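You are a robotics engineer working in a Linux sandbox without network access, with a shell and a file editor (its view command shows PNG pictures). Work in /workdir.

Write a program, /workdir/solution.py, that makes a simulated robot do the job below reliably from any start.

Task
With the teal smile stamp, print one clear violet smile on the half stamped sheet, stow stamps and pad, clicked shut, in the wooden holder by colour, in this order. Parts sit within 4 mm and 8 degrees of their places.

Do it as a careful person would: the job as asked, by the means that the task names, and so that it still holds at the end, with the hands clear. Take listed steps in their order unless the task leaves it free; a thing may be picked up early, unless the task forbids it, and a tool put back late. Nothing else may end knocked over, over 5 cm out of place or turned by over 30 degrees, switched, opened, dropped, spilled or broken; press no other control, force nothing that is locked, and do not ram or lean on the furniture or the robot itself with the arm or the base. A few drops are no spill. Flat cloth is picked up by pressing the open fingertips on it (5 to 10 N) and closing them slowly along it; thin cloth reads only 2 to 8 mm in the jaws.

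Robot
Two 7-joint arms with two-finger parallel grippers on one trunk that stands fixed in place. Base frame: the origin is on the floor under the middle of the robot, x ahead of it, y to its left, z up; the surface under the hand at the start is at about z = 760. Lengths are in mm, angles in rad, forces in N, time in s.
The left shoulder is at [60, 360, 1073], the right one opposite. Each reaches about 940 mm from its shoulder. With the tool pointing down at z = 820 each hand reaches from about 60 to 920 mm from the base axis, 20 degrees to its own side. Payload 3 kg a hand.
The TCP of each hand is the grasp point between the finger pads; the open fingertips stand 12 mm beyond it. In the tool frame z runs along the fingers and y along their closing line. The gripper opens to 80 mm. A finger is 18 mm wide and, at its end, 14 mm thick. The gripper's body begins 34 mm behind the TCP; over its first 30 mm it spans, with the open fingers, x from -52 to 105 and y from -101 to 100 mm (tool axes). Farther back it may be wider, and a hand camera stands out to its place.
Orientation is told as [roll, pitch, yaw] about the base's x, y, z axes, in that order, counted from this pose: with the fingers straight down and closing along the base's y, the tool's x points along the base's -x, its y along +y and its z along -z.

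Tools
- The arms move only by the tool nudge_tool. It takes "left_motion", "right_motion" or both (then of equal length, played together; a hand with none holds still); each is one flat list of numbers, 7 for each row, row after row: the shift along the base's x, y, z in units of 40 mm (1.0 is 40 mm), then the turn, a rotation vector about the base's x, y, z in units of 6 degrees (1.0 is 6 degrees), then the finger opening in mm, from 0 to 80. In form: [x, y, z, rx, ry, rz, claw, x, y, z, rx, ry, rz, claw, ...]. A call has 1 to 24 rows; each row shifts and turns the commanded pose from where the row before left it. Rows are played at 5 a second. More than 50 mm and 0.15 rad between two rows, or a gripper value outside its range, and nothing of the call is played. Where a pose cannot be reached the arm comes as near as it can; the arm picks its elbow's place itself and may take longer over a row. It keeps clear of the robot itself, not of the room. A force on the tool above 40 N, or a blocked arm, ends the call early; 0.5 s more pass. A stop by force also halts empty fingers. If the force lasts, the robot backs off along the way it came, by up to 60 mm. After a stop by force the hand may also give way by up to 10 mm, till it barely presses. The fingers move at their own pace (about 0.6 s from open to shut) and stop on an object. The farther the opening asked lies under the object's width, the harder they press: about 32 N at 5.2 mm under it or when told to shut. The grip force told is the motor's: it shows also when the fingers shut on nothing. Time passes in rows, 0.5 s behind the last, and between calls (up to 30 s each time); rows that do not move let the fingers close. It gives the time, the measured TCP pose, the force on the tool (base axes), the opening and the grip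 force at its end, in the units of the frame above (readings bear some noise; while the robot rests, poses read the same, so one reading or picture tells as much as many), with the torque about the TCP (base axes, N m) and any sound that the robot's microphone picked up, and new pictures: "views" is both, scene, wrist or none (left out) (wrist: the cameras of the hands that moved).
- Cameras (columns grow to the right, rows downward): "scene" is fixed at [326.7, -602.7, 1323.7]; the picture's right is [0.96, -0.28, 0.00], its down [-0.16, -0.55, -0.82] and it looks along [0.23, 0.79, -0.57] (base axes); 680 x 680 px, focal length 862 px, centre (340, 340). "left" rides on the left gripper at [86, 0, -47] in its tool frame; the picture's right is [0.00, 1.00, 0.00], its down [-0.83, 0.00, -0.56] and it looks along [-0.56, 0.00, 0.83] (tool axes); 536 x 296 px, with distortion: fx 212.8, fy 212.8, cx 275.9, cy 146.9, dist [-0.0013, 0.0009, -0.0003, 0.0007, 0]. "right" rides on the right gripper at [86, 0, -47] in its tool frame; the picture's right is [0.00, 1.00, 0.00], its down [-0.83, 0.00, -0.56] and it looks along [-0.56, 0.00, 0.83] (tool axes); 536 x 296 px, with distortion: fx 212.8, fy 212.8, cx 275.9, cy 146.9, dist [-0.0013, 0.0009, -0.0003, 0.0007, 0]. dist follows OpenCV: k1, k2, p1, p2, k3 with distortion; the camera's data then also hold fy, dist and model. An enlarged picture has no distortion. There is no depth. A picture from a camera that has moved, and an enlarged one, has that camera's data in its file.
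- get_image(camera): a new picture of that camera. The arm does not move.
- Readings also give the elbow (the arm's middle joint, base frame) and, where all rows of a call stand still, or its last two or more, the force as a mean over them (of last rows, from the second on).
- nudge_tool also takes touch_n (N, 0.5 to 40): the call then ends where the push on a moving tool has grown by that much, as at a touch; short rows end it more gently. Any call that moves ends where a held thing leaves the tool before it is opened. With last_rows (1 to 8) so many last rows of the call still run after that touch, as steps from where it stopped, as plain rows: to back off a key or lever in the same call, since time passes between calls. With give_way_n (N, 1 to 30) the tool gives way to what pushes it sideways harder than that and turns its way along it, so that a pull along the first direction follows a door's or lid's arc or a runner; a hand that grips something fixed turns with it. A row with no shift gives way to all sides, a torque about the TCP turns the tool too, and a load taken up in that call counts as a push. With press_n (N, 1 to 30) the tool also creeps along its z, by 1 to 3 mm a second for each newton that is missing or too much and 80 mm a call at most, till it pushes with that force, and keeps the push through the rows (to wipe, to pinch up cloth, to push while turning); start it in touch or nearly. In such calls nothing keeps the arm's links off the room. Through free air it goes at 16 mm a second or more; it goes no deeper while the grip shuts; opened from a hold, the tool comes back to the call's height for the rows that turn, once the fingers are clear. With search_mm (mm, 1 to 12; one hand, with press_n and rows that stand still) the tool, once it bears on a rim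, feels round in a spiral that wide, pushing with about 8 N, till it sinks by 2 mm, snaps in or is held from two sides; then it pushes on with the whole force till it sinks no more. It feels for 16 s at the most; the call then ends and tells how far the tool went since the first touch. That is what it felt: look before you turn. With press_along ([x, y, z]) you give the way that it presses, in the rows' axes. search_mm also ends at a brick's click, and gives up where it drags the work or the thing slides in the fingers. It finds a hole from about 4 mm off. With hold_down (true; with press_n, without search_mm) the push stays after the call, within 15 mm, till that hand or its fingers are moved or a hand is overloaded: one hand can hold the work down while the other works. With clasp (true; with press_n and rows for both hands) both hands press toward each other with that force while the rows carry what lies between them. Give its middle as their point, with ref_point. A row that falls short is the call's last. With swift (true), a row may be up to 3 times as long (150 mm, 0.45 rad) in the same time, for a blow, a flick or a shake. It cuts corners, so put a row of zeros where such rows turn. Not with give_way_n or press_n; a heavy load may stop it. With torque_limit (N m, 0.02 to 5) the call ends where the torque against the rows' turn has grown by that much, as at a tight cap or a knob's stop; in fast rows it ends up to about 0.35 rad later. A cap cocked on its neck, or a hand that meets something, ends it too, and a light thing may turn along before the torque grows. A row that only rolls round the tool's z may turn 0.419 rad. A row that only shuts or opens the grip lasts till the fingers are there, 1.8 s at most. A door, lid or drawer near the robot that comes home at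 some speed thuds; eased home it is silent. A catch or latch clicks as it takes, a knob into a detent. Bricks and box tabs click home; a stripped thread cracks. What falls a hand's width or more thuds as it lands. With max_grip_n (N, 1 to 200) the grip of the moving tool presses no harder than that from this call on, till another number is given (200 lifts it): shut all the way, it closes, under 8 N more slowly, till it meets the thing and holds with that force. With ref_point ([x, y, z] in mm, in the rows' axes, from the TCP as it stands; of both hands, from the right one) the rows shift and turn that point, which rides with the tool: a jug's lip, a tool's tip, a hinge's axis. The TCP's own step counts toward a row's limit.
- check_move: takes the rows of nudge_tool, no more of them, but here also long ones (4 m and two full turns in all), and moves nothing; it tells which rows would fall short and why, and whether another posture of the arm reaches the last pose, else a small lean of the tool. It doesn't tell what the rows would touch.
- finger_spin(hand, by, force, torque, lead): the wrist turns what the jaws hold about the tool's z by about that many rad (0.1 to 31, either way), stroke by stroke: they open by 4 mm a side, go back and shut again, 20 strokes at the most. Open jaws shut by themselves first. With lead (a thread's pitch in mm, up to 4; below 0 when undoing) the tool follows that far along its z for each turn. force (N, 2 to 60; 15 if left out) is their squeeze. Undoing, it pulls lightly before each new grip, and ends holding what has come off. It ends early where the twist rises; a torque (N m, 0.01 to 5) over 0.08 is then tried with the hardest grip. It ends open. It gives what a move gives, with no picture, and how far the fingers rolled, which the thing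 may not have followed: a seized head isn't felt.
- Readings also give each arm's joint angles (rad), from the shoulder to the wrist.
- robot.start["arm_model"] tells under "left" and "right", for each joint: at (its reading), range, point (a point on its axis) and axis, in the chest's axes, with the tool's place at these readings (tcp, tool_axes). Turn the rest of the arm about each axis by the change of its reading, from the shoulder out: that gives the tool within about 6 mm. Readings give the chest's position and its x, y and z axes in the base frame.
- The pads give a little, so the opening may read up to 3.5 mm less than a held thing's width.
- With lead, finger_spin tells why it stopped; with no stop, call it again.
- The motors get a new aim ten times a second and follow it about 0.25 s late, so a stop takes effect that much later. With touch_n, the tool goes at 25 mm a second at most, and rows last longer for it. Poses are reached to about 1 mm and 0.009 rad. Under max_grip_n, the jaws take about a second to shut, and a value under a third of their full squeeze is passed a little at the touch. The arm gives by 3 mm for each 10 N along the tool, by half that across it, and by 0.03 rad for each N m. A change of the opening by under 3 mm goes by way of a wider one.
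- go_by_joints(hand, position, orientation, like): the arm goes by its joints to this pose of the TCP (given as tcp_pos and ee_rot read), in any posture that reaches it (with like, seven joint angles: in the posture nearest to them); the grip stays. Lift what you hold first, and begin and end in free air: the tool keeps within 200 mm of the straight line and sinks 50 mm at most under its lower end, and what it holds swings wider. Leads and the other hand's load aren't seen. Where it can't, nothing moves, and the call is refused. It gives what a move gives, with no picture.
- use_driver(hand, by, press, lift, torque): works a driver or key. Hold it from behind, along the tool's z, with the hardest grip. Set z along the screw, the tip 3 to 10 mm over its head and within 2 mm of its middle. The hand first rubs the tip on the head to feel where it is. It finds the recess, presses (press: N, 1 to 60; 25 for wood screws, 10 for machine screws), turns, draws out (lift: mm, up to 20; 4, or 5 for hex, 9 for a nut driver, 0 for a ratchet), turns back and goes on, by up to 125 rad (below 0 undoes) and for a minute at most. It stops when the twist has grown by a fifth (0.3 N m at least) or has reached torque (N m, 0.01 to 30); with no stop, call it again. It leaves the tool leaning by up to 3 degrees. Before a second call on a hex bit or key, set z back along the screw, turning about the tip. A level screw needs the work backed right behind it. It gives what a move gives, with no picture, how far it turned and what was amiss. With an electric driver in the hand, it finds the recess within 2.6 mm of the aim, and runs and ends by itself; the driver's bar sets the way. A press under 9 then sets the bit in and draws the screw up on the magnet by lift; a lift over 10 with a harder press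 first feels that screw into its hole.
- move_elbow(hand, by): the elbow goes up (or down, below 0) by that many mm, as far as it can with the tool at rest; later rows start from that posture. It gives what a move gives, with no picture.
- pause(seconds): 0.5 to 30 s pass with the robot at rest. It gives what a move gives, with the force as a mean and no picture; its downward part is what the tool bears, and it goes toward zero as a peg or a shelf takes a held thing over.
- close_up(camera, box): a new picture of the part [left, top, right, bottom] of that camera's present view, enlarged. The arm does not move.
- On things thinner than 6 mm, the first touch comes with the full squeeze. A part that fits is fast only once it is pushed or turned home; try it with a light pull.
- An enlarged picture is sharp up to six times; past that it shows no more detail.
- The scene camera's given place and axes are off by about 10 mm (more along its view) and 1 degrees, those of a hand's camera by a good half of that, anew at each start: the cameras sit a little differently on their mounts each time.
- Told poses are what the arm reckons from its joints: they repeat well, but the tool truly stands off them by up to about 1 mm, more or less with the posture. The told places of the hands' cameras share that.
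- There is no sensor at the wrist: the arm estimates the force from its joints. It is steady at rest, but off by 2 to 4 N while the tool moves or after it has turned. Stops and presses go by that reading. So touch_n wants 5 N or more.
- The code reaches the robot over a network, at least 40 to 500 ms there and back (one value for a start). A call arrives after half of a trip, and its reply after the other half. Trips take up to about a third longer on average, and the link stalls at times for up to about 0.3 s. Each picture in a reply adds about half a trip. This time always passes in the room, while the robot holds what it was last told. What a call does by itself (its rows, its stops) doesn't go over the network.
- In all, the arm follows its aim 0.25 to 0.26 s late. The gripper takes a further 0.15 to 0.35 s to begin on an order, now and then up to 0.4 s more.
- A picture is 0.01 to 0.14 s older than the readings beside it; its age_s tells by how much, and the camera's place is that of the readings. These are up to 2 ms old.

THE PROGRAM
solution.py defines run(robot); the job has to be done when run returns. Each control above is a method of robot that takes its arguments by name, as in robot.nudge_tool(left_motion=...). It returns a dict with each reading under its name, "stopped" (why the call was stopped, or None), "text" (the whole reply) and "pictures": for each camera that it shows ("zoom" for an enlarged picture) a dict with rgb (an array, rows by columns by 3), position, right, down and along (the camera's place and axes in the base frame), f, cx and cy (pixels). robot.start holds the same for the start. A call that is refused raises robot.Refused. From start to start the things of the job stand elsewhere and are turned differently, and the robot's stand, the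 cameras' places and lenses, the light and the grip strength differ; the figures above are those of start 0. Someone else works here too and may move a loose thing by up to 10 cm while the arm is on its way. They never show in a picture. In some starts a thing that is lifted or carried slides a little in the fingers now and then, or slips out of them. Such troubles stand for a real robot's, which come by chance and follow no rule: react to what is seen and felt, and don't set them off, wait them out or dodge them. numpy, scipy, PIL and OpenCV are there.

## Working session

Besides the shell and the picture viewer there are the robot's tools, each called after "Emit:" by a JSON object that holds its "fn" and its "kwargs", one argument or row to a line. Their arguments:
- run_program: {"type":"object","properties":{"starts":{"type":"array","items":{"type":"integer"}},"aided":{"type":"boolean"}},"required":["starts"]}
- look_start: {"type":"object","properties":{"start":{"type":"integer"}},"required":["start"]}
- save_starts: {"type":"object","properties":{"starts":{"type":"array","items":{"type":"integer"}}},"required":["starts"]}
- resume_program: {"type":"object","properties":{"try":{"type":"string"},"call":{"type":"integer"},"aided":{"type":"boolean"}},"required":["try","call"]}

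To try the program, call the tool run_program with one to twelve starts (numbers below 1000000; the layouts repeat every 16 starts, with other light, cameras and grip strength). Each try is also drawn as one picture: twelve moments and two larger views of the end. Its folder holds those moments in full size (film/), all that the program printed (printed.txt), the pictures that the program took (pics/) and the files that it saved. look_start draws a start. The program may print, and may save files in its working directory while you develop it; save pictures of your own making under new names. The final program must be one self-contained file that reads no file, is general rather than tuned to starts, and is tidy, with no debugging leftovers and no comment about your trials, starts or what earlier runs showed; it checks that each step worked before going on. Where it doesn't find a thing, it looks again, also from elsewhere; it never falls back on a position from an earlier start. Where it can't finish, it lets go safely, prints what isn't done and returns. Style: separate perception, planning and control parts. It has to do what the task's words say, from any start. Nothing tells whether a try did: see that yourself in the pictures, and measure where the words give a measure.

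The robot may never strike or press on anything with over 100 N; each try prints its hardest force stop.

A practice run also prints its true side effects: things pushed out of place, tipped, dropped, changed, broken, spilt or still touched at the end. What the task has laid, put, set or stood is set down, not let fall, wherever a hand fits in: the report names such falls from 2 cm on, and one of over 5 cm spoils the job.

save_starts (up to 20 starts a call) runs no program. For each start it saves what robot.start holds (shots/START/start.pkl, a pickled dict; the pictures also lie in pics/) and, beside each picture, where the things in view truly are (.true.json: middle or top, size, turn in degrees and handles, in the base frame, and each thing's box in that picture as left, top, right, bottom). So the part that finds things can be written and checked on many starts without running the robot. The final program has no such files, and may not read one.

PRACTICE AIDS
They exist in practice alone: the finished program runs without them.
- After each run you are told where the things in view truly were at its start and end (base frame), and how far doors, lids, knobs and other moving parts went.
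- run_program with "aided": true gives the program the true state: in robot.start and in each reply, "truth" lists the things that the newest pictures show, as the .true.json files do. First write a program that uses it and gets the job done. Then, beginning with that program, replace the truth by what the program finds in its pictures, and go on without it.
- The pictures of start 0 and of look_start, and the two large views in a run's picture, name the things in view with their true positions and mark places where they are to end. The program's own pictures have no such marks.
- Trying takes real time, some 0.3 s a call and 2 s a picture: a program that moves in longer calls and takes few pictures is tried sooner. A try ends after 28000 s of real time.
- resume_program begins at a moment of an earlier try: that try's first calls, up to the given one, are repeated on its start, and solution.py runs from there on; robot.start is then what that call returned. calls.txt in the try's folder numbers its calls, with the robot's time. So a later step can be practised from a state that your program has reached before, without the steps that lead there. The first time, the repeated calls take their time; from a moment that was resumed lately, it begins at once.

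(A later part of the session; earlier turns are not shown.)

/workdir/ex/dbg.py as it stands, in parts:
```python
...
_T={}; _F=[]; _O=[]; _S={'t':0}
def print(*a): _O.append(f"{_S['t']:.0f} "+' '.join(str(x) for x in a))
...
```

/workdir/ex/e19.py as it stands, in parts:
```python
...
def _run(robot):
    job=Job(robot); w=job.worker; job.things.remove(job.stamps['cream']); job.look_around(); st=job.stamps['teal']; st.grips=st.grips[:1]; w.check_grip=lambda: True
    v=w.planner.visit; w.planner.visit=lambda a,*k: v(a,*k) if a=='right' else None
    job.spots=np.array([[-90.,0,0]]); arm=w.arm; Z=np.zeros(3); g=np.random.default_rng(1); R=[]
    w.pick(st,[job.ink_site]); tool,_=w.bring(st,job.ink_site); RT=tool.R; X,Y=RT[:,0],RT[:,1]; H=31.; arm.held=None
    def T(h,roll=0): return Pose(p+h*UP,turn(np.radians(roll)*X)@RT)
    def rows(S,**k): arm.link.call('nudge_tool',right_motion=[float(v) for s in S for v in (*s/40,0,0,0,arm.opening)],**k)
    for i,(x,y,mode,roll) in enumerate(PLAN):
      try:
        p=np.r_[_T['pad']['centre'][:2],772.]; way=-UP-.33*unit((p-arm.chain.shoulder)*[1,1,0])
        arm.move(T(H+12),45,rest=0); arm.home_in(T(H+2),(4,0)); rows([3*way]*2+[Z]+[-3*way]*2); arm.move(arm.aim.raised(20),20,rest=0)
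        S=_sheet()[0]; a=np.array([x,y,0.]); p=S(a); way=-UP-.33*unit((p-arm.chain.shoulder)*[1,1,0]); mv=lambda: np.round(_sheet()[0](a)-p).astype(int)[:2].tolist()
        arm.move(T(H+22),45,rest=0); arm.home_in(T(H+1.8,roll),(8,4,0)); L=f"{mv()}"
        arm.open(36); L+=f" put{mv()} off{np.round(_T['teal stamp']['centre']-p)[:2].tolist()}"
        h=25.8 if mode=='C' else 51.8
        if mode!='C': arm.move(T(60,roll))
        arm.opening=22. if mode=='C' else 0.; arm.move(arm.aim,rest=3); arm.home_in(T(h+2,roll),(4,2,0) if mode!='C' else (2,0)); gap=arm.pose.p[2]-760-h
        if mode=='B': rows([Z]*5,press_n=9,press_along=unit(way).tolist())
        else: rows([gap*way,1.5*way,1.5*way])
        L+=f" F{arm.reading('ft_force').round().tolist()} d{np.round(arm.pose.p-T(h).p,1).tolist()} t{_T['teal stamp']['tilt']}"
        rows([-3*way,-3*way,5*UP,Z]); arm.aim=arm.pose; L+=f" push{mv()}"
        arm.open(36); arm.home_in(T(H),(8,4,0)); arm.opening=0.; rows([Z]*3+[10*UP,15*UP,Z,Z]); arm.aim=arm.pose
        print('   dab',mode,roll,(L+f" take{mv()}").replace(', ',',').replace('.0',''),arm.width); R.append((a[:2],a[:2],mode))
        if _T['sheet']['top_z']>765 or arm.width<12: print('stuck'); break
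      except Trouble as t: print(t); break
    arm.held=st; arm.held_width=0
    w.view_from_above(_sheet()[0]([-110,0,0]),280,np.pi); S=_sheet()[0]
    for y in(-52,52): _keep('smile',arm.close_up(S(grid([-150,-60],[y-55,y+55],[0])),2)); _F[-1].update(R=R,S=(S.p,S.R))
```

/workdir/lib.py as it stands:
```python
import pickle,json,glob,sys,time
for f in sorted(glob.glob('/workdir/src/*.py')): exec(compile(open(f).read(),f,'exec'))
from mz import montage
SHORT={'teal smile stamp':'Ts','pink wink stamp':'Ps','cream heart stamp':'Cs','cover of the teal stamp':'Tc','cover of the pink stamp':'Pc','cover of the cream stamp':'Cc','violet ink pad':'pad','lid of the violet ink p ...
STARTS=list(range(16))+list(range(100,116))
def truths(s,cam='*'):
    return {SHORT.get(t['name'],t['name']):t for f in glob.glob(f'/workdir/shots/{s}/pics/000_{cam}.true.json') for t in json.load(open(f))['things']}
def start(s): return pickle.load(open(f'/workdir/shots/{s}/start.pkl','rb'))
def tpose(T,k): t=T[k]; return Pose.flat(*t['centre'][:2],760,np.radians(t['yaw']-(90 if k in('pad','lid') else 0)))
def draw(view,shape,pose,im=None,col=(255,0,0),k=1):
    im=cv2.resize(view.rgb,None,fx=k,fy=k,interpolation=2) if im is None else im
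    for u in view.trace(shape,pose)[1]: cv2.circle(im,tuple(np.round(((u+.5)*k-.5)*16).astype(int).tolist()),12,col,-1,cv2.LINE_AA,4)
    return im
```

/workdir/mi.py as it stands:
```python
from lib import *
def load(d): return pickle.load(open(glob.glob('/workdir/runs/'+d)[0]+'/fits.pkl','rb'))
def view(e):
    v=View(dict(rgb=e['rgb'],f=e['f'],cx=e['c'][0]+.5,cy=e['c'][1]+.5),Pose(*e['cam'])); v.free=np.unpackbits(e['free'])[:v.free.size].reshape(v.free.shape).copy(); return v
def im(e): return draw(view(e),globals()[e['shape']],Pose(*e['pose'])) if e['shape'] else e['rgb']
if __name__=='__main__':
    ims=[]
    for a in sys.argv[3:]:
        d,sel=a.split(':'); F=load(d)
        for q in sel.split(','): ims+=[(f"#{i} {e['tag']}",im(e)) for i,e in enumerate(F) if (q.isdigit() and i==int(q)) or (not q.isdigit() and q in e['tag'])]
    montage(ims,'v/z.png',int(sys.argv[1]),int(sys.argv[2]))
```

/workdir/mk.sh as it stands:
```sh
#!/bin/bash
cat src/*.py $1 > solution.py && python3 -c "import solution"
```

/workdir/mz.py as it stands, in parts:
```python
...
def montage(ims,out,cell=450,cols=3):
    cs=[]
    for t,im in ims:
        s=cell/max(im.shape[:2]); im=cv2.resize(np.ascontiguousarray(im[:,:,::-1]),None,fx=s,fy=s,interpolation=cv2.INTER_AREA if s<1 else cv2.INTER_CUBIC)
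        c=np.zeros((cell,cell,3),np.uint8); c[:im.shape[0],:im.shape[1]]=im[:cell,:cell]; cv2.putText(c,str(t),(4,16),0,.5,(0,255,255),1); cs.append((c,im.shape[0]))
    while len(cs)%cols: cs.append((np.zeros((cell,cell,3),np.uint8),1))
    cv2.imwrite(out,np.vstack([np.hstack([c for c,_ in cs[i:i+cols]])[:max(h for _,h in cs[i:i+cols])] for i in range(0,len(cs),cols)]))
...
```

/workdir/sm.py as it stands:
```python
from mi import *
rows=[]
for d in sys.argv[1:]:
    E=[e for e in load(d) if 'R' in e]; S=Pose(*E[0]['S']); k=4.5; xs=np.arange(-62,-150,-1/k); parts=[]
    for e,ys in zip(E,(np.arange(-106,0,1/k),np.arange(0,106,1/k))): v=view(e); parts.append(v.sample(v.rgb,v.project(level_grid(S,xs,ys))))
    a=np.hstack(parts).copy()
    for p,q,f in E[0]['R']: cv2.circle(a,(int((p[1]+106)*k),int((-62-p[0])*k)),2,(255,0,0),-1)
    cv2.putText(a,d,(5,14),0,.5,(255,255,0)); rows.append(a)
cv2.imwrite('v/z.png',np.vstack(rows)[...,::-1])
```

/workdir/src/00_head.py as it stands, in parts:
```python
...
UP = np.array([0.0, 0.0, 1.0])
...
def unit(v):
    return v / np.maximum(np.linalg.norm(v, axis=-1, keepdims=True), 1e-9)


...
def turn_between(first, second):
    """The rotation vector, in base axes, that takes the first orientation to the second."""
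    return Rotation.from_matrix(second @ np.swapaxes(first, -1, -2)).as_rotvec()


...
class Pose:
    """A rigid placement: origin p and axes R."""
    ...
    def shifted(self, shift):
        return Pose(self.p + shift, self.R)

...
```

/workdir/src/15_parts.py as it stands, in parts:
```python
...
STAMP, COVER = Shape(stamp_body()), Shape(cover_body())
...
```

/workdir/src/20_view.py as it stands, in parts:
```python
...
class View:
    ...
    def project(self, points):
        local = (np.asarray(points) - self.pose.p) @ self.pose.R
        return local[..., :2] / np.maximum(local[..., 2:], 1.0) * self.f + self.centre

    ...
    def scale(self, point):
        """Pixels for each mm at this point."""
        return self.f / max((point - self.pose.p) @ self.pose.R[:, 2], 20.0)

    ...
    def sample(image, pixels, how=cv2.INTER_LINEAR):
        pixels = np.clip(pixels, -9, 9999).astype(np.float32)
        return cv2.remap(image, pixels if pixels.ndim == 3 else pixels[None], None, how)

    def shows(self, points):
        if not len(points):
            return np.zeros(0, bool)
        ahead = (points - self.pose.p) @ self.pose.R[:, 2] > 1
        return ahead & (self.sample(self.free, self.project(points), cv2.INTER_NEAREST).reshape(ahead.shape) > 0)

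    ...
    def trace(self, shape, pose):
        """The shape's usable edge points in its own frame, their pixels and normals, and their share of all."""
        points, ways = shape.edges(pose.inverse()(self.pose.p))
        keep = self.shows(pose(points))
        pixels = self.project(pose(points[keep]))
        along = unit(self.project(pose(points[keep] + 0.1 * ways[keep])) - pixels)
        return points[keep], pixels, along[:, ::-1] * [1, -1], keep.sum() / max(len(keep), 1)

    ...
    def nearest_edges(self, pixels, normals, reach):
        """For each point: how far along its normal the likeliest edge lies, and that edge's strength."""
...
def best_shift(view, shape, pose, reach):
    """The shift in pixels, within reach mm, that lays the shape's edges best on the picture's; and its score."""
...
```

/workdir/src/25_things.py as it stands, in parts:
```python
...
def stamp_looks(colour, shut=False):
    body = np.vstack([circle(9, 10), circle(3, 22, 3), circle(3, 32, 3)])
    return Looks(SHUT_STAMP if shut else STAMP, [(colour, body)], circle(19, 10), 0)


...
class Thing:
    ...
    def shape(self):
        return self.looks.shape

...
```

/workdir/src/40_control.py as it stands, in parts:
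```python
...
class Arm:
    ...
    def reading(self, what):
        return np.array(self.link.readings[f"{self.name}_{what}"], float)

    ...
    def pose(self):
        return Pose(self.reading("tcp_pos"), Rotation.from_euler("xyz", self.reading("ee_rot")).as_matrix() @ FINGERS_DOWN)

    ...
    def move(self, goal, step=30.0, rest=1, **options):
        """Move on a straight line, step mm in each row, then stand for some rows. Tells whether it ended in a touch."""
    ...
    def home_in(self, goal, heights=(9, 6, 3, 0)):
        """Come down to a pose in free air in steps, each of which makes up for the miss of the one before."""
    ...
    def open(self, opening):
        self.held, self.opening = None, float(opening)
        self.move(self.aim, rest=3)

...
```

View /workdir/v/z.png

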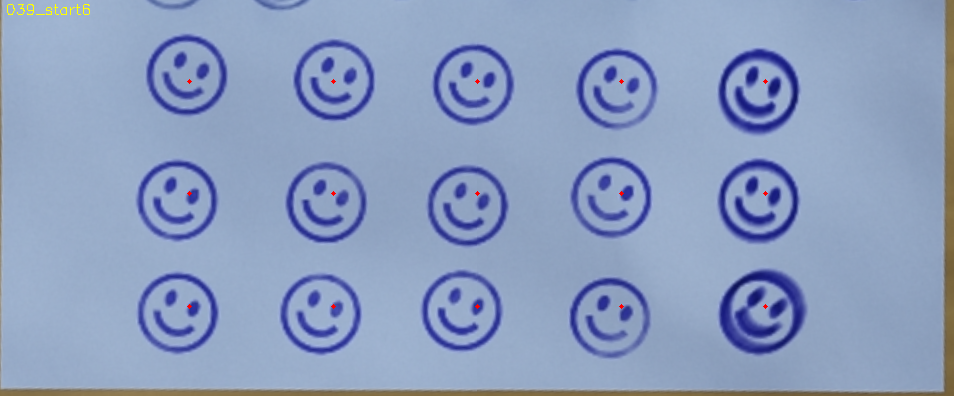

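```bash
cd /workdir && python3 - <<'E'
s=open('ex/e19.py').read()
a=s.index("        h=25.8 if"); b=s.index("        print('   dab'")
s=s[:a]+'''        h=52.1
        if mode[0]!='-':
            arm.move(T(60,roll)); arm.opening=0.; arm.move(arm.aim,rest=3); arm.home_in(T(h+2,roll),(4,2,0)); L+=f" {np.round(np.degrees(turn_between(RT,arm.pose.R))[:2],1).tolist()}"
            rows([Z]*5,press_n=mode[0],press_along=unit(way).tolist())
            L+=f"{np.round(np.degrees(turn_between(RT,arm.pose.R))[:2],1).tolist()} F{arm.reading('ft_force').round().tolist()} d{np.round(arm.pose.p-T(h).p,1).tolist()} t{_T['teal stamp']['tilt']}"
            rows([-3*way,-3*way,5*UP,Z]); arm.aim=arm.pose; L+=f" push{mv()}"; arm.open(36)
        arm.home_in(T(H).shifted(Y*g.uniform(-1.5,1.5)),(8,4,0)); arm.opening=0.
        if mode[1]=='hard': rows([Z]*3+[10*UP,15*UP,Z,Z])
        else: rows([Z]*3,max_grip_n=3); L+=f" w{arm.width} {arm.reading('gripper_force')}"; rows([5*UP,10*UP]); rows([Z]*3,max_grip_n=200)
        arm.aim=arm.pose
'''+s[b:]
s=s.replace("st.grips=st.grips[:1]; w.check","st.grips=st.grips[:1]; w.check")
open('ex/e20.py','w').write(s)
E
cat > ex/p.py <<'E'
PLAN=[(x,y,m,r) for x,m in zip((-80,-105,-130),[(9,'soft'),('-','hard'),(14,'soft')]) for y,r in zip((-64,-32,0,32,64),(.4,-.4,0,.4,-.4))]
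E
./mk.sh "ex/dbg.py ex/e20.py ex/p.py"
```

```text
(no output)
```

Emit:
{"fn": "run_program", "kwargs": {
  "starts": [9,6],
  "aided": true
}}

```text
start 9: the program ran to its end; ended at 457 s after 348 calls; force stops 3, the hardest at 40 N; side effects: teal stamp is still touched; picture: runs/040_start9/film.png
truly, at the start (base frame, mm): teal smile stamp middle [749.0, -72.0, 780.0], turned -93.0 degrees; half stamped sheet middle [673.0, -341.0, 760.0], its own corners [[513.0, -255.0, 760.0], [539.0, -464.0, 760.0], [834.0, -427.0, 760.0], [808.0, -219.0, 761.0]], 100% lying open; wooden stamp holder middle [754.0, 50.0, 774.0], turned -104.0 degrees; violet ink pad middle [589.0, -144.0, 766.0], turned -93.0 degrees; cover of the teal stamp middle [605.0, -57.0, 763.0], turned -157.0 degrees; cover of the pink stamp middle [600.0, 99.0, 763.0], turned -25.0 degrees; cover of the cream stamp middle [557.0, 15.0, 763.0], turned 106.0 degrees; lid of the violet ink pad middle [735.0, -144.0, 766.0], turned -90.0 degrees; pink wink stamp middle [669.0, -74.0, 780.0], turned -53.0 degrees; cream heart stamp middle [873.0, -50.0, 780.0], turned 173.0 degrees
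truly, at the end (base frame, mm): teal smile stamp middle [542.0, -300.0, 840.0], turned -63.0 degrees; half stamped sheet middle [703.0, -352.0, 760.0], its own corners [[540.0, -272.0, 760.0], [573.0, -479.0, 760.0], [866.0, -433.0, 760.0], [833.0, -225.0, 761.0]], 100% lying open; wooden stamp holder middle [754.0, 50.0, 774.0], turned -104.0 degrees; violet ink pad middle [589.0, -145.0, 766.0], turned -93.0 degrees; cover of the teal stamp middle [605.0, -57.0, 763.0], turned -157.0 degrees; cover of the pink stamp middle [600.0, 99.0, 763.0], turned -25.0 degrees; cover of the cream stamp middle [557.0, 15.0, 763.0], turned 106.0 degrees; lid of the violet ink pad middle [735.0, -144.0, 766.0], turned -90.0 degrees; pink wink stamp middle [669.0, -74.0, 780.0], turned -53.0 degrees; cream heart stamp middle [873.0, -50.0, 780.0], turned 173.0 degrees
312 !! STOP nudge_tool stopped in row 2 (right hand): the force on the tool passed its limit at 40 N (the readings are from after the stop); the comma | 344 !! STOP nudge_tool stopped in row 2 (right hand): the force on the tool passed its limit at 40 N (the readings are from after the stop); the comma | 410 !! STOP nudge_tool stopped in row 2 (right hand): the force on the tool passed its limit at 40 N (the readings are from after the stop); the comma | 457 !! CRASH Traceback (most recent call last):
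  File "solution.py", line 1007, in call
    reply = getattr(self.robot, control)(**arguments)
  File  | 457 cpu 4

start 6: the program ran to its end; ended at 501 s after 351 calls; force stops 1, the hardest at 40 N; side effects: teal stamp is still touched; picture: runs/040_start6/film.png
truly, at the start (base frame, mm): teal smile stamp middle [732.0, 11.0, 780.0], turned -92.0 degrees; half stamped sheet middle [673.0, -241.0, 760.0], its own corners [[513.0, -155.0, 760.0], [539.0, -364.0, 760.0], [834.0, -327.0, 760.0], [808.0, -119.0, 761.0]], 100% lying open; wooden stamp holder middle [763.0, 157.0, 774.0], turned -47.0 degrees; violet ink pad middle [583.0, -57.0, 766.0], turned -92.0 degrees; cover of the teal stamp middle [568.0, 40.0, 763.0], turned -104.0 degrees; cover of the pink stamp middle [586.0, 256.0, 763.0], turned 118.0 degrees; cover of the cream stamp middle [595.0, 121.0, 763.0], turned -109.0 degrees; lid of the violet ink pad middle [786.0, -68.0, 766.0], turned -105.0 degrees; pink wink stamp middle [669.0, 25.0, 780.0], turned -5.0 degrees; cream heart stamp middle [828.0, 12.0, 780.0], turned 94.0 degrees
truly, at the end (base frame, mm): teal smile stamp middle [550.0, -254.0, 957.0], turned 72.0 degrees; half stamped sheet middle [675.0, -242.0, 760.0], its own corners [[514.0, -157.0, 760.0], [541.0, -365.0, 760.0], [836.0, -326.0, 760.0], [808.0, -118.0, 761.0]], 100% lying open; wooden stamp holder middle [763.0, 157.0, 774.0], turned -47.0 degrees; violet ink pad middle [582.0, -57.0, 766.0], turned -92.0 degrees; cover of the teal stamp middle [568.0, 40.0, 763.0], turned -104.0 degrees; cover of the pink stamp middle [586.0, 256.0, 763.0], turned 118.0 degrees; cover of the cream stamp middle [595.0, 121.0, 763.0], turned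 -109.0 degrees; lid of the violet ink pad middle [786.0, -68.0, 766.0], turned -105.0 degrees; pink wink stamp middle [669.0, 25.0, 780.0], turned -5.0 degrees; cream heart stamp middle [828.0, 12.0, 780.0], turned 94.0 degrees
444 !! STOP nudge_tool stopped in row 2 (right hand): the force on the tool passed its limit at 40 N (the readings are from after the stop); the comma | 501 cpu 4
```

```bash
cd /workdir; for d in runs/040_*; do grep -v -E "#|mount|corner" $d/out.txt | sed -E 's/^[0-9]+ +dab//; s/(put|push|take)?\[0,0\]//g; s/off\[[^]]*\]//; s/0\././g' | tr -d "'" | cut -c1-200 ; echo; done; python3 sm.py 040_start6 040_start9
```

```text
8    grip teal stamp (right, 0, [.0, .0, 31.0], 2)
 (9, soft) .4    [0,-.4][0,-.7] F[0,-2,9] d[-.9,-.2,.1] t1  w19.1 4.2  18.2
 (9, soft) -.4    [-.2,.4][-.2,-0] F[2,0,9] d[-.4,.4,0] t0  w19.1 3.9  18.2
 (9, soft) 0    [.1,.1][.2,-.2] F[1,-1,10] d[-.7,-0,-.2] t0  w19.5 4.7  18.5
 (9, soft) .4    [-.1,-.3][.1,-.5] F[1,1,9] d[-.7,-.4,-.1] t0  w19.1 3.9  18.2
 (9, soft) -.4    [.3,.3][.4,.1] F[-0,-1,9] d[-.4,-.4,.1] t0  w19.5 4.8  18.5
 (-, hard) .4     18.2
 (-, hard) -.4     18.2
 (-, hard) 0     18.2
 (-, hard) .4     18.2
 (-, hard) -.4     18.2
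 (14, soft) .4    [-.4,0][-.4,-.3] F[2,0,13] d[-.5,.5,-.2] t0  w19.1 3.5  18.2
 (14, soft) -.4    [.1,.5][.1,-.1] F[1,-1,16] d[-.5,.7,0] t0  w19.8 2.3 take[1,-1] 18.2
 (14, soft) 0    [-0,.2][0,-.2] F[1,1,14] d[-.9,-.5,.2] t0  w19.1 4.9  18.2
444 !! STOP nudge_tool stopped in row 2 (right hand): the force on the tool passed its limit at 40 N (the readings are from after the stop); the commanded pose is now the measured one
 (14, soft) .4    [-.5,-.3][-.4,-.7] F[2,-1,2] d[.6,1.4,2.4] t0  w19.1 3.8  18.2
 (14, soft) -.4    [.3,.5][.3,.1] F[2,-1,13] d[-.6,-.1,-.1] t0  w19.1 4.4  18.2
501 cpu 4

7    grip teal stamp (right, 0, [.0, .0, 31.0], 2)
 (9, soft) .4    [.3,-.4][.2,-.6] F[2,2,9] d[-1.1,-.3,-.2] t0  w19.2 3.4  18.5
 (9, soft) -.4    [.1,.4][.1,.2] F[2,-1,9] d[-.8,.5,-.1] t0  w19.2 2.4  18.2
 (9, soft) 0    [-.2,-.1][-.2,-.4] F[-0,-0,8] d[-.6,.2,-.2] t0  w19.2 3.4 take[2,-1] 18.5
 (9, soft) .4    [-.1,-.5][-.1,-.8] F[-1,0,10] d[-.3,-.9,-.2] t0  w19.2 3  18.5
 (9, soft) -.4    [.1,.5][.1,.3] F[0,-1,9] d[-1,.2,-.1] t0  w19.2 2.8  18.2
 (-, hard) .4     18.2
 (-, hard) -.4     18.5
 (-, hard) 0     18.2
 (-, hard) .4     18.5
 (-, hard) -.4    take[5,-2] 18.2
312 !! STOP nudge_tool stopped in row 2 (right hand): the force on the tool passed its limit at 40 N (the readings are from after the stop); the commanded pose is now the measured one
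 (14, soft) .4    [0,-.4][0,-.4] F[0,1,1] d[-.5,0,.1] t1  w19 4.4  18.2
344 !! STOP nudge_tool stopped in row 2 (right hand): the force on the tool passed its limit at 40 N (the readings are from after the stop); the commanded pose is now the measured one
 (14, soft) -.4    [.2,.5][.1,.3] F[1,0,1] d[-.6,.5,.1] t5 push[2,-1] w19.2 2 take[2,-1] 18.2
 (14, soft) 0    [.2,.3][-.3,-.2] F[-2,1,16] d[-.2,.9,-.1] t0  w19.2 3.1  18.5
410 !! STOP nudge_tool stopped in row 2 (right hand): the force on the tool passed its limit at 40 N (the readings are from after the stop); the commanded pose is now the measured one
 (14, soft) .4    [-0,-.1][-0,-.3] F[-0,-1,1] d[-.4,-.1,.2] t0 push[1,0] w19.2 2.9 take[-3,1] 18.2
 (14, soft) -.4    [.4,.4][.4,-.1] F[0,2,14] d[-.6,.1,.1] t0  w19 3.7 take[22,-12] 18.2
457 !! CRASH Traceback (most recent call last):
  File "solution.py", line 1007, in call
    reply = getattr(self.robot, control)(**arguments)
           ~~~~~~~~~~~~^^
Refused: it found no way there; nothing moved

The above exception was the direct cause of the following exception:

Traceback (most recent call last):
  File "solution.py", line 1589, in run
    try: _run(robot)
         ~~~~^^^^^^^
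  File "solution.py", line 1636, in _run
    w.view_from_above(_sheet()[0]([-110,0,0]),280,np.pi); S=_sheet()[0]
    ~~~~~~~~~~~~~~~~~^^^^^^^^^^^^^^^^^^^^^^^^^^^^^^^^^^^
  File "solution.py", line 1218, in view_from_above
    self.travel(found[1], found[0])
    ~~~~~~~~~~~^^^^^^^^^^^^^^^^^^^^
  File "solution.py", line 1202, in travel
    self.arm.swing(joints, pose)
    ~~~~~~~~~~~~~~^^^^^^^^^^^^^^
  File "solution.py", line 1119, in swing
    reply = self.link.call("go_by_joints", hand=self.name, position=goal.p.tolist(),
  File "solution.py", line 1558, in new
    r=old(*a,**k); after(r,*a,**k); return r
  File "solution.py", line 1009, in call
    raise Trouble(f"the robot refused {control}: {refusal}") from refusal
<run_path>.Trouble: the robot refused go_by_joints: it found no way there; nothing moved

457 cpu 4
Traceback (most recent call last):
  File "/workdir/sm.py", line 4, in <module>
    E=[e for e in load(d) if 'R' in e]; S=Pose(*E[0]['S']); k=4.5; xs=np.arange(-62,-150,-1/k); parts=[]
                                                ~^^^
IndexError: list index out of range
```

View /workdir/v/z.png

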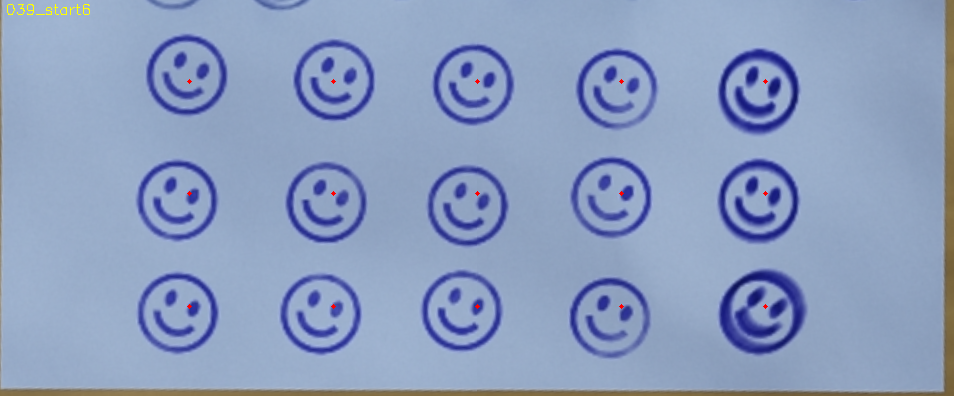

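```bash
cd /workdir && python3 sm.py 040_start6; ls runs/040_start9/film | tail -4; python3 - <<'E'
import cv2,glob,numpy as np
a=cv2.imread('/workdir/v/z.png'); fs=sorted(glob.glob('/workdir/runs/040_start9/film/*.png'))[-2:]
b=np.hstack([cv2.resize(cv2.imread(f),(a.shape[1]//2,400)) for f in fs]); cv2.imwrite('/workdir/v/z.png',np.vstack([a[:,:b.shape[1]],b]))
E
```

```text
08_241s.png
09_298s.png
10_371s.png
11_457s.png
```

View /workdir/v/z.png

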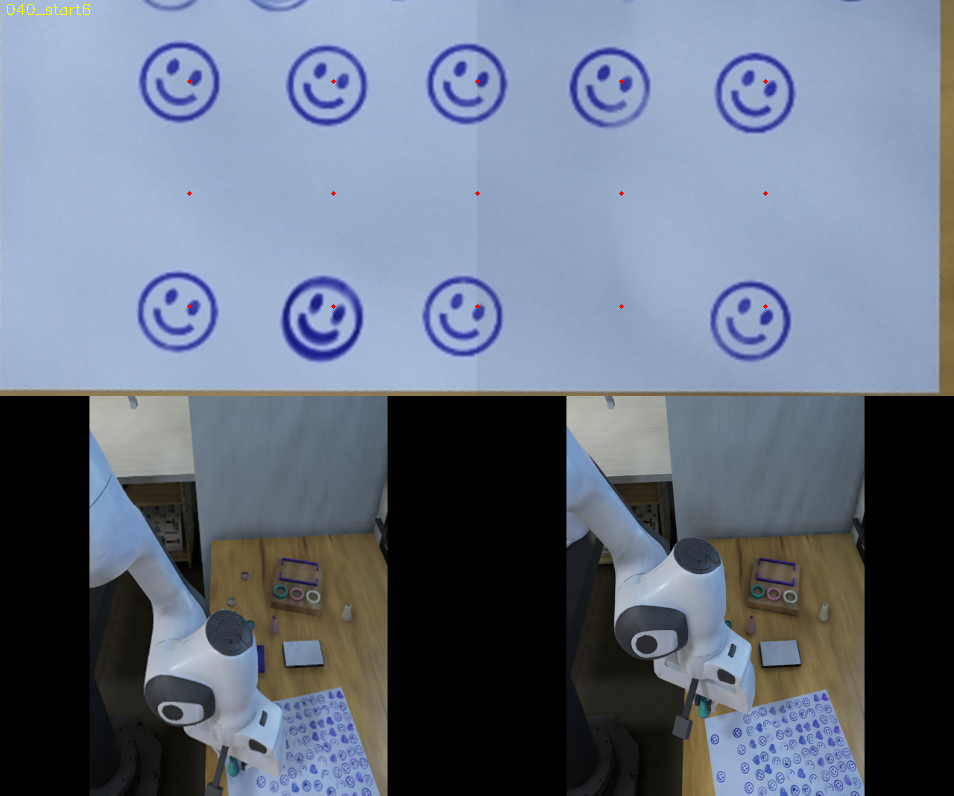

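```bash
cd /workdir && cat > t17.py <<'E'
from mi import *
H=[]
for d in sorted(glob.glob('runs/01[4-9]_*')+glob.glob('runs/02*')):
    try: F=load(d[5:])
    except Exception: continue
    for i,e in enumerate(F):
        if 'before' in e and 'tool' in e and e['name'] in e['truth']:
            T=Pose(*e['tool']); sh=globals()[e['shape']]; t=e['truth'][e['name']]; c=[0,0,sh.height/2]; b=T@Pose(*e['before']); n=T@Pose(*e['pose'])
            e.update(d=d[5:],i=i,eb=np.array(t['centre'])-b(c),en=np.array(t['centre'])-n(c),tb=np.degrees(b.tilt),tn=np.degrees(n.tilt),tt=t['tilt']); e['truth']={e['name']:t}; H.append(e)
pickle.dump(H,open('held.pkl','wb')); print(len(H))
for e in H:
    if np.linalg.norm(e['eb'])>2.5 or np.linalg.norm(e['en'])>2.5 or abs(e['tn']-e['tt'])>1.5: print(e['d'],e['i'],e['shape'],e['width'],np.round(e['eb']),np.round(e['en']),'tilt %.0f %.0f true %d'%(e['tb'],e['tn'],e['tt']))
E
python3 t17.py | head -50; python3 -c "
from mi import *
print([e for e in load('030_start12')][-1]['truth']['cream stamp'])"
```

```text
{'name': 'cream heart stamp', 'centre': [880.0, 224.0, 780.0], 'size': [26.0, 25.0, 40.0], 'yaw': 102.0, 'tilt': 0, 'foot_top_z': [760.0, 800.0]}Traceback (most recent call last):
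  File "/workdir/t17.py", line 7, in <module>
    if 'before' in e and 'tool' in e and e['name'] in e['truth']:
       ^^^^^^^^^^^^^
ValueError: The truth value of an array with more than one element is ambiguous. Use a.any() or a.all()
```

```bash
cd /workdir && sed -i "s/if 'before' in e and/if isinstance(e,dict) and 'before' in e and/" t17.py && python3 t17.py | head -50; cat > t18.py <<'E'
from mi import *
ims=[]
for e in load('030_start12'):
    if 'wide' in e['tag']:
        v=view(e); P=Pose([880,224,760]); pts=P(stamp_looks('cream').marks[0][1])
        if v.shows(pts).all() and len(ims)<6:
            r,g,b=np.log(v.sample(v.tones,v.project(pts))[0]+.04).T; print(e['tag'],'red %.2f blue %.2f br %.2f'%(np.median(r-g+.06+.55*(b-g)),np.median(b-g),np.median(np.exp(g))),'edge %.2f'%best_shift(v,STAMP,P,8)[1],'scale %.2f'%v.scale(P.p))
            u=v.project(P.p).astype(int); ims.append((e['tag'],v.rgb[max(u[1]-50,0):u[1]+40,max(u[0]-60,0):u[0]+60]))
montage(ims,'v/z.png',300,3)
E
python3 t18.py
```

```text
216
016_start0 48 STAMP 16.5 [ 1.  0. -6.] [1. 0. 0.] tilt 0 0 true 1
016_start0 76 LID 58.3 [ 0.  0. -6.] [1. 0. 0.] tilt 0 1 true 1
017_start2 29 STAMP 18.1 [ 0.  0. -0.] [0. 0. 0.] tilt 0 2 true 0
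017_start2 32 STAMP 18.1 [ 0. -0. -0.] [ 0. -0. -0.] tilt 0 0 true 2
017_start2 36 STAMP 18.1 [ 0.  0. -0.] [ 0.  0. -0.] tilt 0 0 true 2
017_start2 115 SHUT_STAMP 17.3 [-1. -1.  2.] [-1. -1.  2.] tilt 0 0 true 2
017_start3 59 STAMP 16.5 [1. 0. 1.] [1. 0. 1.] tilt 0 0 true 2
017_start3 61 SHUT_STAMP 16.5 [-0.  0.  2.] [-0.  0.  2.] tilt 0 0 true 2
017_start4 40 SHUT_STAMP 16.8 [ 1. -2.  2.] [ 1. -2.  2.] tilt 0 0 true 1
017_start4 43 SHUT_STAMP 16.8 [ 1. -2.  2.] [ 1. -2.  2.] tilt 0 0 true 1
017_start4 47 STAMP 17.8 [2. 1. 0.] [2. 1. 1.] tilt 0 2 true 0
017_start4 50 STAMP 17.8 [2. 0. 1.] [2. 0. 1.] tilt 0 0 true 2
017_start4 56 SHUT_STAMP 17.8 [ 0. -0.  3.] [ 0. -0.  3.] tilt 0 0 true 0
017_start4 65 SHUT_STAMP 17.8 [0. 2. 2.] [0. 2. 2.] tilt 0 0 true 0
017_start4 75 SHUT_STAMP 17.8 [ 0. -0.  2.] [ 0. -0.  2.] tilt 0 0 true 0
017_start5 18 STAMP 17.0 [ 1.  0. -0.] [-0. -0.  1.] tilt 0 2 true 0
017_start5 29 STAMP 17.0 [-1. -0.  1.] [-1. -0.  1.] tilt 0 0 true 2
017_start5 38 STAMP 16.8 [-2.  1.  1.] [-1.  1.  1.] tilt 0 5 true 2
017_start5 59 STAMP 16.8 [-0. -0.  0.] [-1. -0.  1.] tilt 0 3 true 1
017_start5 62 STAMP 16.8 [-1. -1.  1.] [ 0. -0.  0.] tilt 0 4 true 2
017_start5 63 STAMP 16.8 [0. 0. 0.] [0. 0. 0.] tilt 0 0 true 2
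017_start5 66 STAMP 16.8 [ 0. -0.  1.] [ 0. -0.  1.] tilt 0 0 true 2
017_start5 73 SHUT_STAMP 16.8 [0. 1. 2.] [-0.  0.  2.] tilt 0 5 true 1
017_start5 76 SHUT_STAMP 16.8 [-0. -1.  1.] [-0. -1.  1.] tilt 0 0 true 4
017_start5 96 STAMP 17.2 [0. 0. 0.] [-0.  0.  0.] tilt 0 4 true 0
017_start5 99 STAMP 17.2 [-0.  1.  0.] [0. 1. 0.] tilt 0 7 true 4
017_start5 101 SHUT_STAMP 17.2 [-0.  0.  0.] [-2. -0.  1.] tilt 0 7 true 3
017_start5 102 SHUT_STAMP 17.2 [-2. -1.  1.] [-2. -1.  1.] tilt 0 0 true 4
017_start5 105 SHUT_STAMP 17.2 [-2. -0.  2.] [-2. -0.  2.] tilt 0 0 true 5
017_start6 30 STAMP 17.2 [ 0. -1.  0.] [-0. -1.  0.] tilt 0 3 true 1
017_start6 74 LID 58.7 [-1. -0.  1.] [-2. -0.  2.] tilt 0 0 true 0
017_start7 23 STAMP 15.6 [-0.  1. -0.] [ 0.  1. -0.] tilt 0 3 true 0
017_start7 39 STAMP 15.2 [-0. -0. -1.] [-0. -0. -1.] tilt 0 0 true 3
017_start7 42 STAMP 15.2 [ 0.  0. -0.] [ 0.  0. -0.] tilt 0 0 true 3
017_start7 43 STAMP 15.2 [-0.  0. -0.] [-0.  0. -0.] tilt 0 0 true 3
017_start7 46 STAMP 15.2 [ 0.  0. -0.] [-0.  1. -0.] tilt 0 1 true 3
022_start6 15 STAMP 18.2 [-0.  0. -0.] [ 0.  1. -1.] tilt 0 2 true 0
022_start6 18 STAMP 18.2 [ 0.  1. -0.] [ 0.  1. -0.] tilt 0 0 true 2
0 wide red -0.01 blue -0.09 br 1.35 edge 0.68 scale 0.34
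12 wide red -0.01 blue -0.12 br 1.18 edge 0.41 scale 0.53
```

View /workdir/v/z.png

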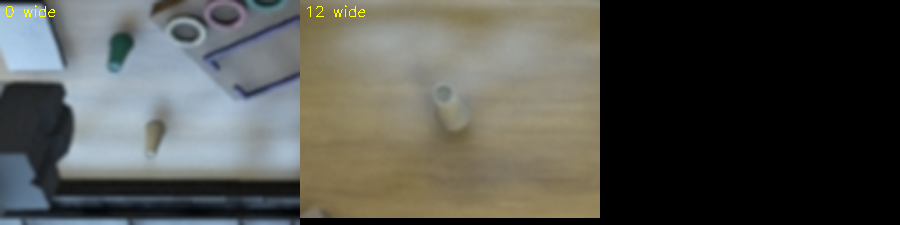

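```bash
cd /workdir && grep -E "lid" runs/017_start4/out.txt | cut -c1-130 | tail -9 | head -6; awk '/done: shut the pad/{f=1} f' runs/017_start6/out.txt | cut -c1-130 | head -8; python3 - <<'E'
from mi import *
for d in glob.glob('runs/028_*'):
    t=load(d[5:])[-1]['truth']; print([(k,v['centre'],v['tilt']) for k,v in t.items() if v.get('tilt',0)>20])
E
python3 mi.py 320 3 '017_start7:NO pad' '017_start5:NO pad' '017_start2:NO pad' >/dev/null; python3 -c "
import cv2;a=cv2.imread('v/z.png');cv2.imwrite('v/z.png',a[:360])"
```

```text
565    #267 NOT lid [819.7, -261.8, 760.0] [-0.0, -0.0, -171.1] d 1.6 sup 0.47 seen 1.00 col 1.00 ([820.0, -262.0, 766.0], -81.0, 
565    #269 NOT lid [818.4, -262.2, 760.0] [-0.0, -0.0, 8.3] d 1.3 sup 0.44 seen 1.00 col 1.00 ([820.0, -262.0, 766.0], -81.0, 0)
565    #270 NOT lid [937.8, -276.7, 760.0] [-0.0, 0.0, 96.6] d 7.8 sup 0.14 seen 0.94 col 0.78 ([820.0, -262.0, 766.0], -81.0, 0)
565    #271 NOT lid [935.5, -206.7, 760.0] [-0.0, 0.0, 89.8] d 5.0 sup 0.11 seen 0.92 col 0.99 ([820.0, -262.0, 766.0], -81.0, 0)
565    #272 NOT lid [883.0, -193.1, 760.0] [-0.0, -0.0, 47.6] d 13.5 sup 0.03 seen 0.95 col 0.91 ([820.0, -262.0, 766.0], -81.0, 0
565    #273 NOT lid [913.4, -290.2, 760.0] [-0.0, 0.0, 151.3] d 10.5 sup 0.07 seen 0.97 col 0.84 ([820.0, -262.0, 766.0], -81.0, 0
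334 done: shut the pad
336    #76 held pad w 58.7 sup 0.40 0.82 SLID [0.6, 0.0, -0.6] [0.0, -0.2, 0.0] (0,)
336    #77 NOT holder [762.3, 158.0, 760.0] [0.0, -0.0, -46.6] d 1.4 sup 0.50 seen 0.66 col 1.00 ([763.0, 157.0, 774.0], -47.0, 0)
336    #79 NOT holder [762.3, 157.9, 760.0] [-0.0, 0.0, -46.5] d 1.4 sup 0.49 seen 0.67 col 1.00 ([763.0, 157.0, 774.0], -47.0, 0)
336    #80 NOT holder [715.3, 139.9, 760.0] [0.0, -0.0, -1.3] d 4.0 sup 0.15 seen 0.65 col 0.54 ([763.0, 157.0, 774.0], -47.0, 0)
336    #81 NOT holder [830.4, 152.9, 760.0] [-0.0, 0.0, -142.2] d 2.1 sup 0.07 seen 0.72 col 0.54 ([763.0, 157.0, 774.0], -47.0, 0
336    #82 NOT holder [813.0, 96.5, 760.0] [0.0, 0.0, -137.3] d 11.1 sup 0.09 seen 0.79 col 0.34 ([763.0, 157.0, 774.0], -47.0, 0)
336    #83 NOT holder [695.7, 93.9, 760.0] [0.0, -0.0, 44.0] d 5.3 sup 0.14 seen 0.44 col 0.64 ([763.0, 157.0, 774.0], -47.0, 0)
[]
[('teal stamp', [527.0, -65.0, 970.0], 28), ('pink stamp', [629.0, 98.0, 771.0], 101)]
```

View /workdir/v/z.png

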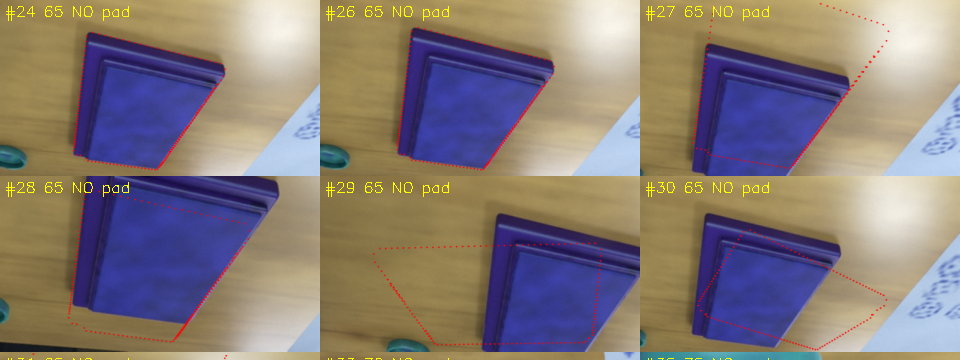

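```bash
cd /workdir && cat > t19.py <<'E'
from mi import *
from collections import defaultdict
def backing(view,shape,pose,tol):
    _,px,n,_=view.trace(shape,pose)
    if len(px)<6: return 0.
    w=max(tol*view.scale(pose.p),1.5); off,st=view.nearest_edges(px,n,w); return ((st>.3)&(abs(off)<w)).mean()
R=defaultdict(list)
for d in sorted(glob.glob('runs/01[67]_*')+glob.glob('runs/029*')+glob.glob('runs/03[0-4]*')):
    for i,e in enumerate(load(d[5:])):
        if e['name'] and 'held' not in e['tag'] and e['name'] in e['truth'] and 'G' not in e:
            sh=globals()[e['shape']]; P=Pose(*e['pose']); v=view(e); t=e['truth'][e['name']]; err=np.linalg.norm(P([0,0,sh.height/2])-t['centre'])
            if v.trace(sh,P)[3]>.25: R[e['shape'],err<3.5].append((backing(v,sh,P,.3),backing(v,sh,P,.3+.008*np.ptp(sh.hull[:,0])/2),backing(v,sh,P,.3+.008*np.ptp(sh.hull[:,0])),f"{d[5:]}:{i}({err:.0f})"))
for k in sorted(R):
    a=np.array([r[:3] for r in R[k]]); s=np.sort(a,0); s=s[:4] if k[1] else s[::-1][:4]
    print(k[0],k[1],len(a),*[np.round(s[:,j]*100).astype(int) for j in range(3)],R[k][a[:,2].argmin() if k[1] else a[:,2].argmax()][3])
E
python3 t19.py
```

```text
COVER False 45 [99 99 99 99] [99 99 99 99] [99 99 99 99] 029_start12:12(5)
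COVER True 80 [91 93 94 95] [93 94 95 95] [93 94 95 96] 017_start4:10(2)
HOLDER False 40 [93 92 87 85] [93 92 87 87] [94 93 93 93] 030_start12:2(4)
HOLDER True 85 [58 62 63 64] [67 67 70 73] [88 88 89 89] 017_start2:99(2)
LID False 112 [98 98 94 36] [98 98 95 37] [99 98 95 50] 029_start12:4(4)
LID True 87 [29 34 35 36] [35 36 37 40] [46 49 49 53] 017_start4:179(3)
PAD False 26 [99 99 99 99] [100 100 100 100] [100 100 100 100] 017_start2:3(4)
PAD True 105 [51 65 69 73] [58 76 78 81] [74 82 86 88] 017_start7:33(3)
SHEET False 26 [100 100 100 100] [100 100 100 100] [100 100 100 100] 016_start0:11(4)
SHEET True 48 [72 75 76 79] [73 76 77 80] [76 81 85 87] 017_start2:37(3)
SHUT_PAD True 4 [82 85 88 95] [86 88 95 95] [94 95 96 97] 017_start3:82(1)
SHUT_STAMP True 21 [71 73 76 76] [72 80 81 81] [77 86 86 86] 017_start4:44(2)
STAMP False 84 [98 95 87 83] [98 95 87 83] [98 96 87 83] 029_start12:5(4)
STAMP True 112 [69 76 78 78] [69 76 78 79] [69 76 78 79] 017_start2:11(3)
```

```bash
cd /workdir && sed -i 's/err<3.5/err<9/' t19.py && python3 t19.py | grep False; python3 mi.py 480 2 '017_start4:179,267'
```

```text
COVER False 29 [58 57 56 53] [58 57 56 53] [59 57 57 53] 032_start5:8(273)
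HOLDER False 36 [27 27 26 26] [29 28 28 27] [37 36 35 34] 017_start6:93(92)
LID False 105 [36 32 32 23] [36 34 33 24] [39 37 35 27] 017_start2:6(203)
PAD False 21 [48 46 45 44] [59 58 48 48] [66 62 51 51] 017_start7:28(23)
SHEET False 5 [54 40 27 24] [55 42 36 31] [62 58 51 44] 017_start6:26(85)
STAMP False 79 [51 46 43 42] [56 47 46 45] [61 54 53 52] 034_start9:119(16)
```

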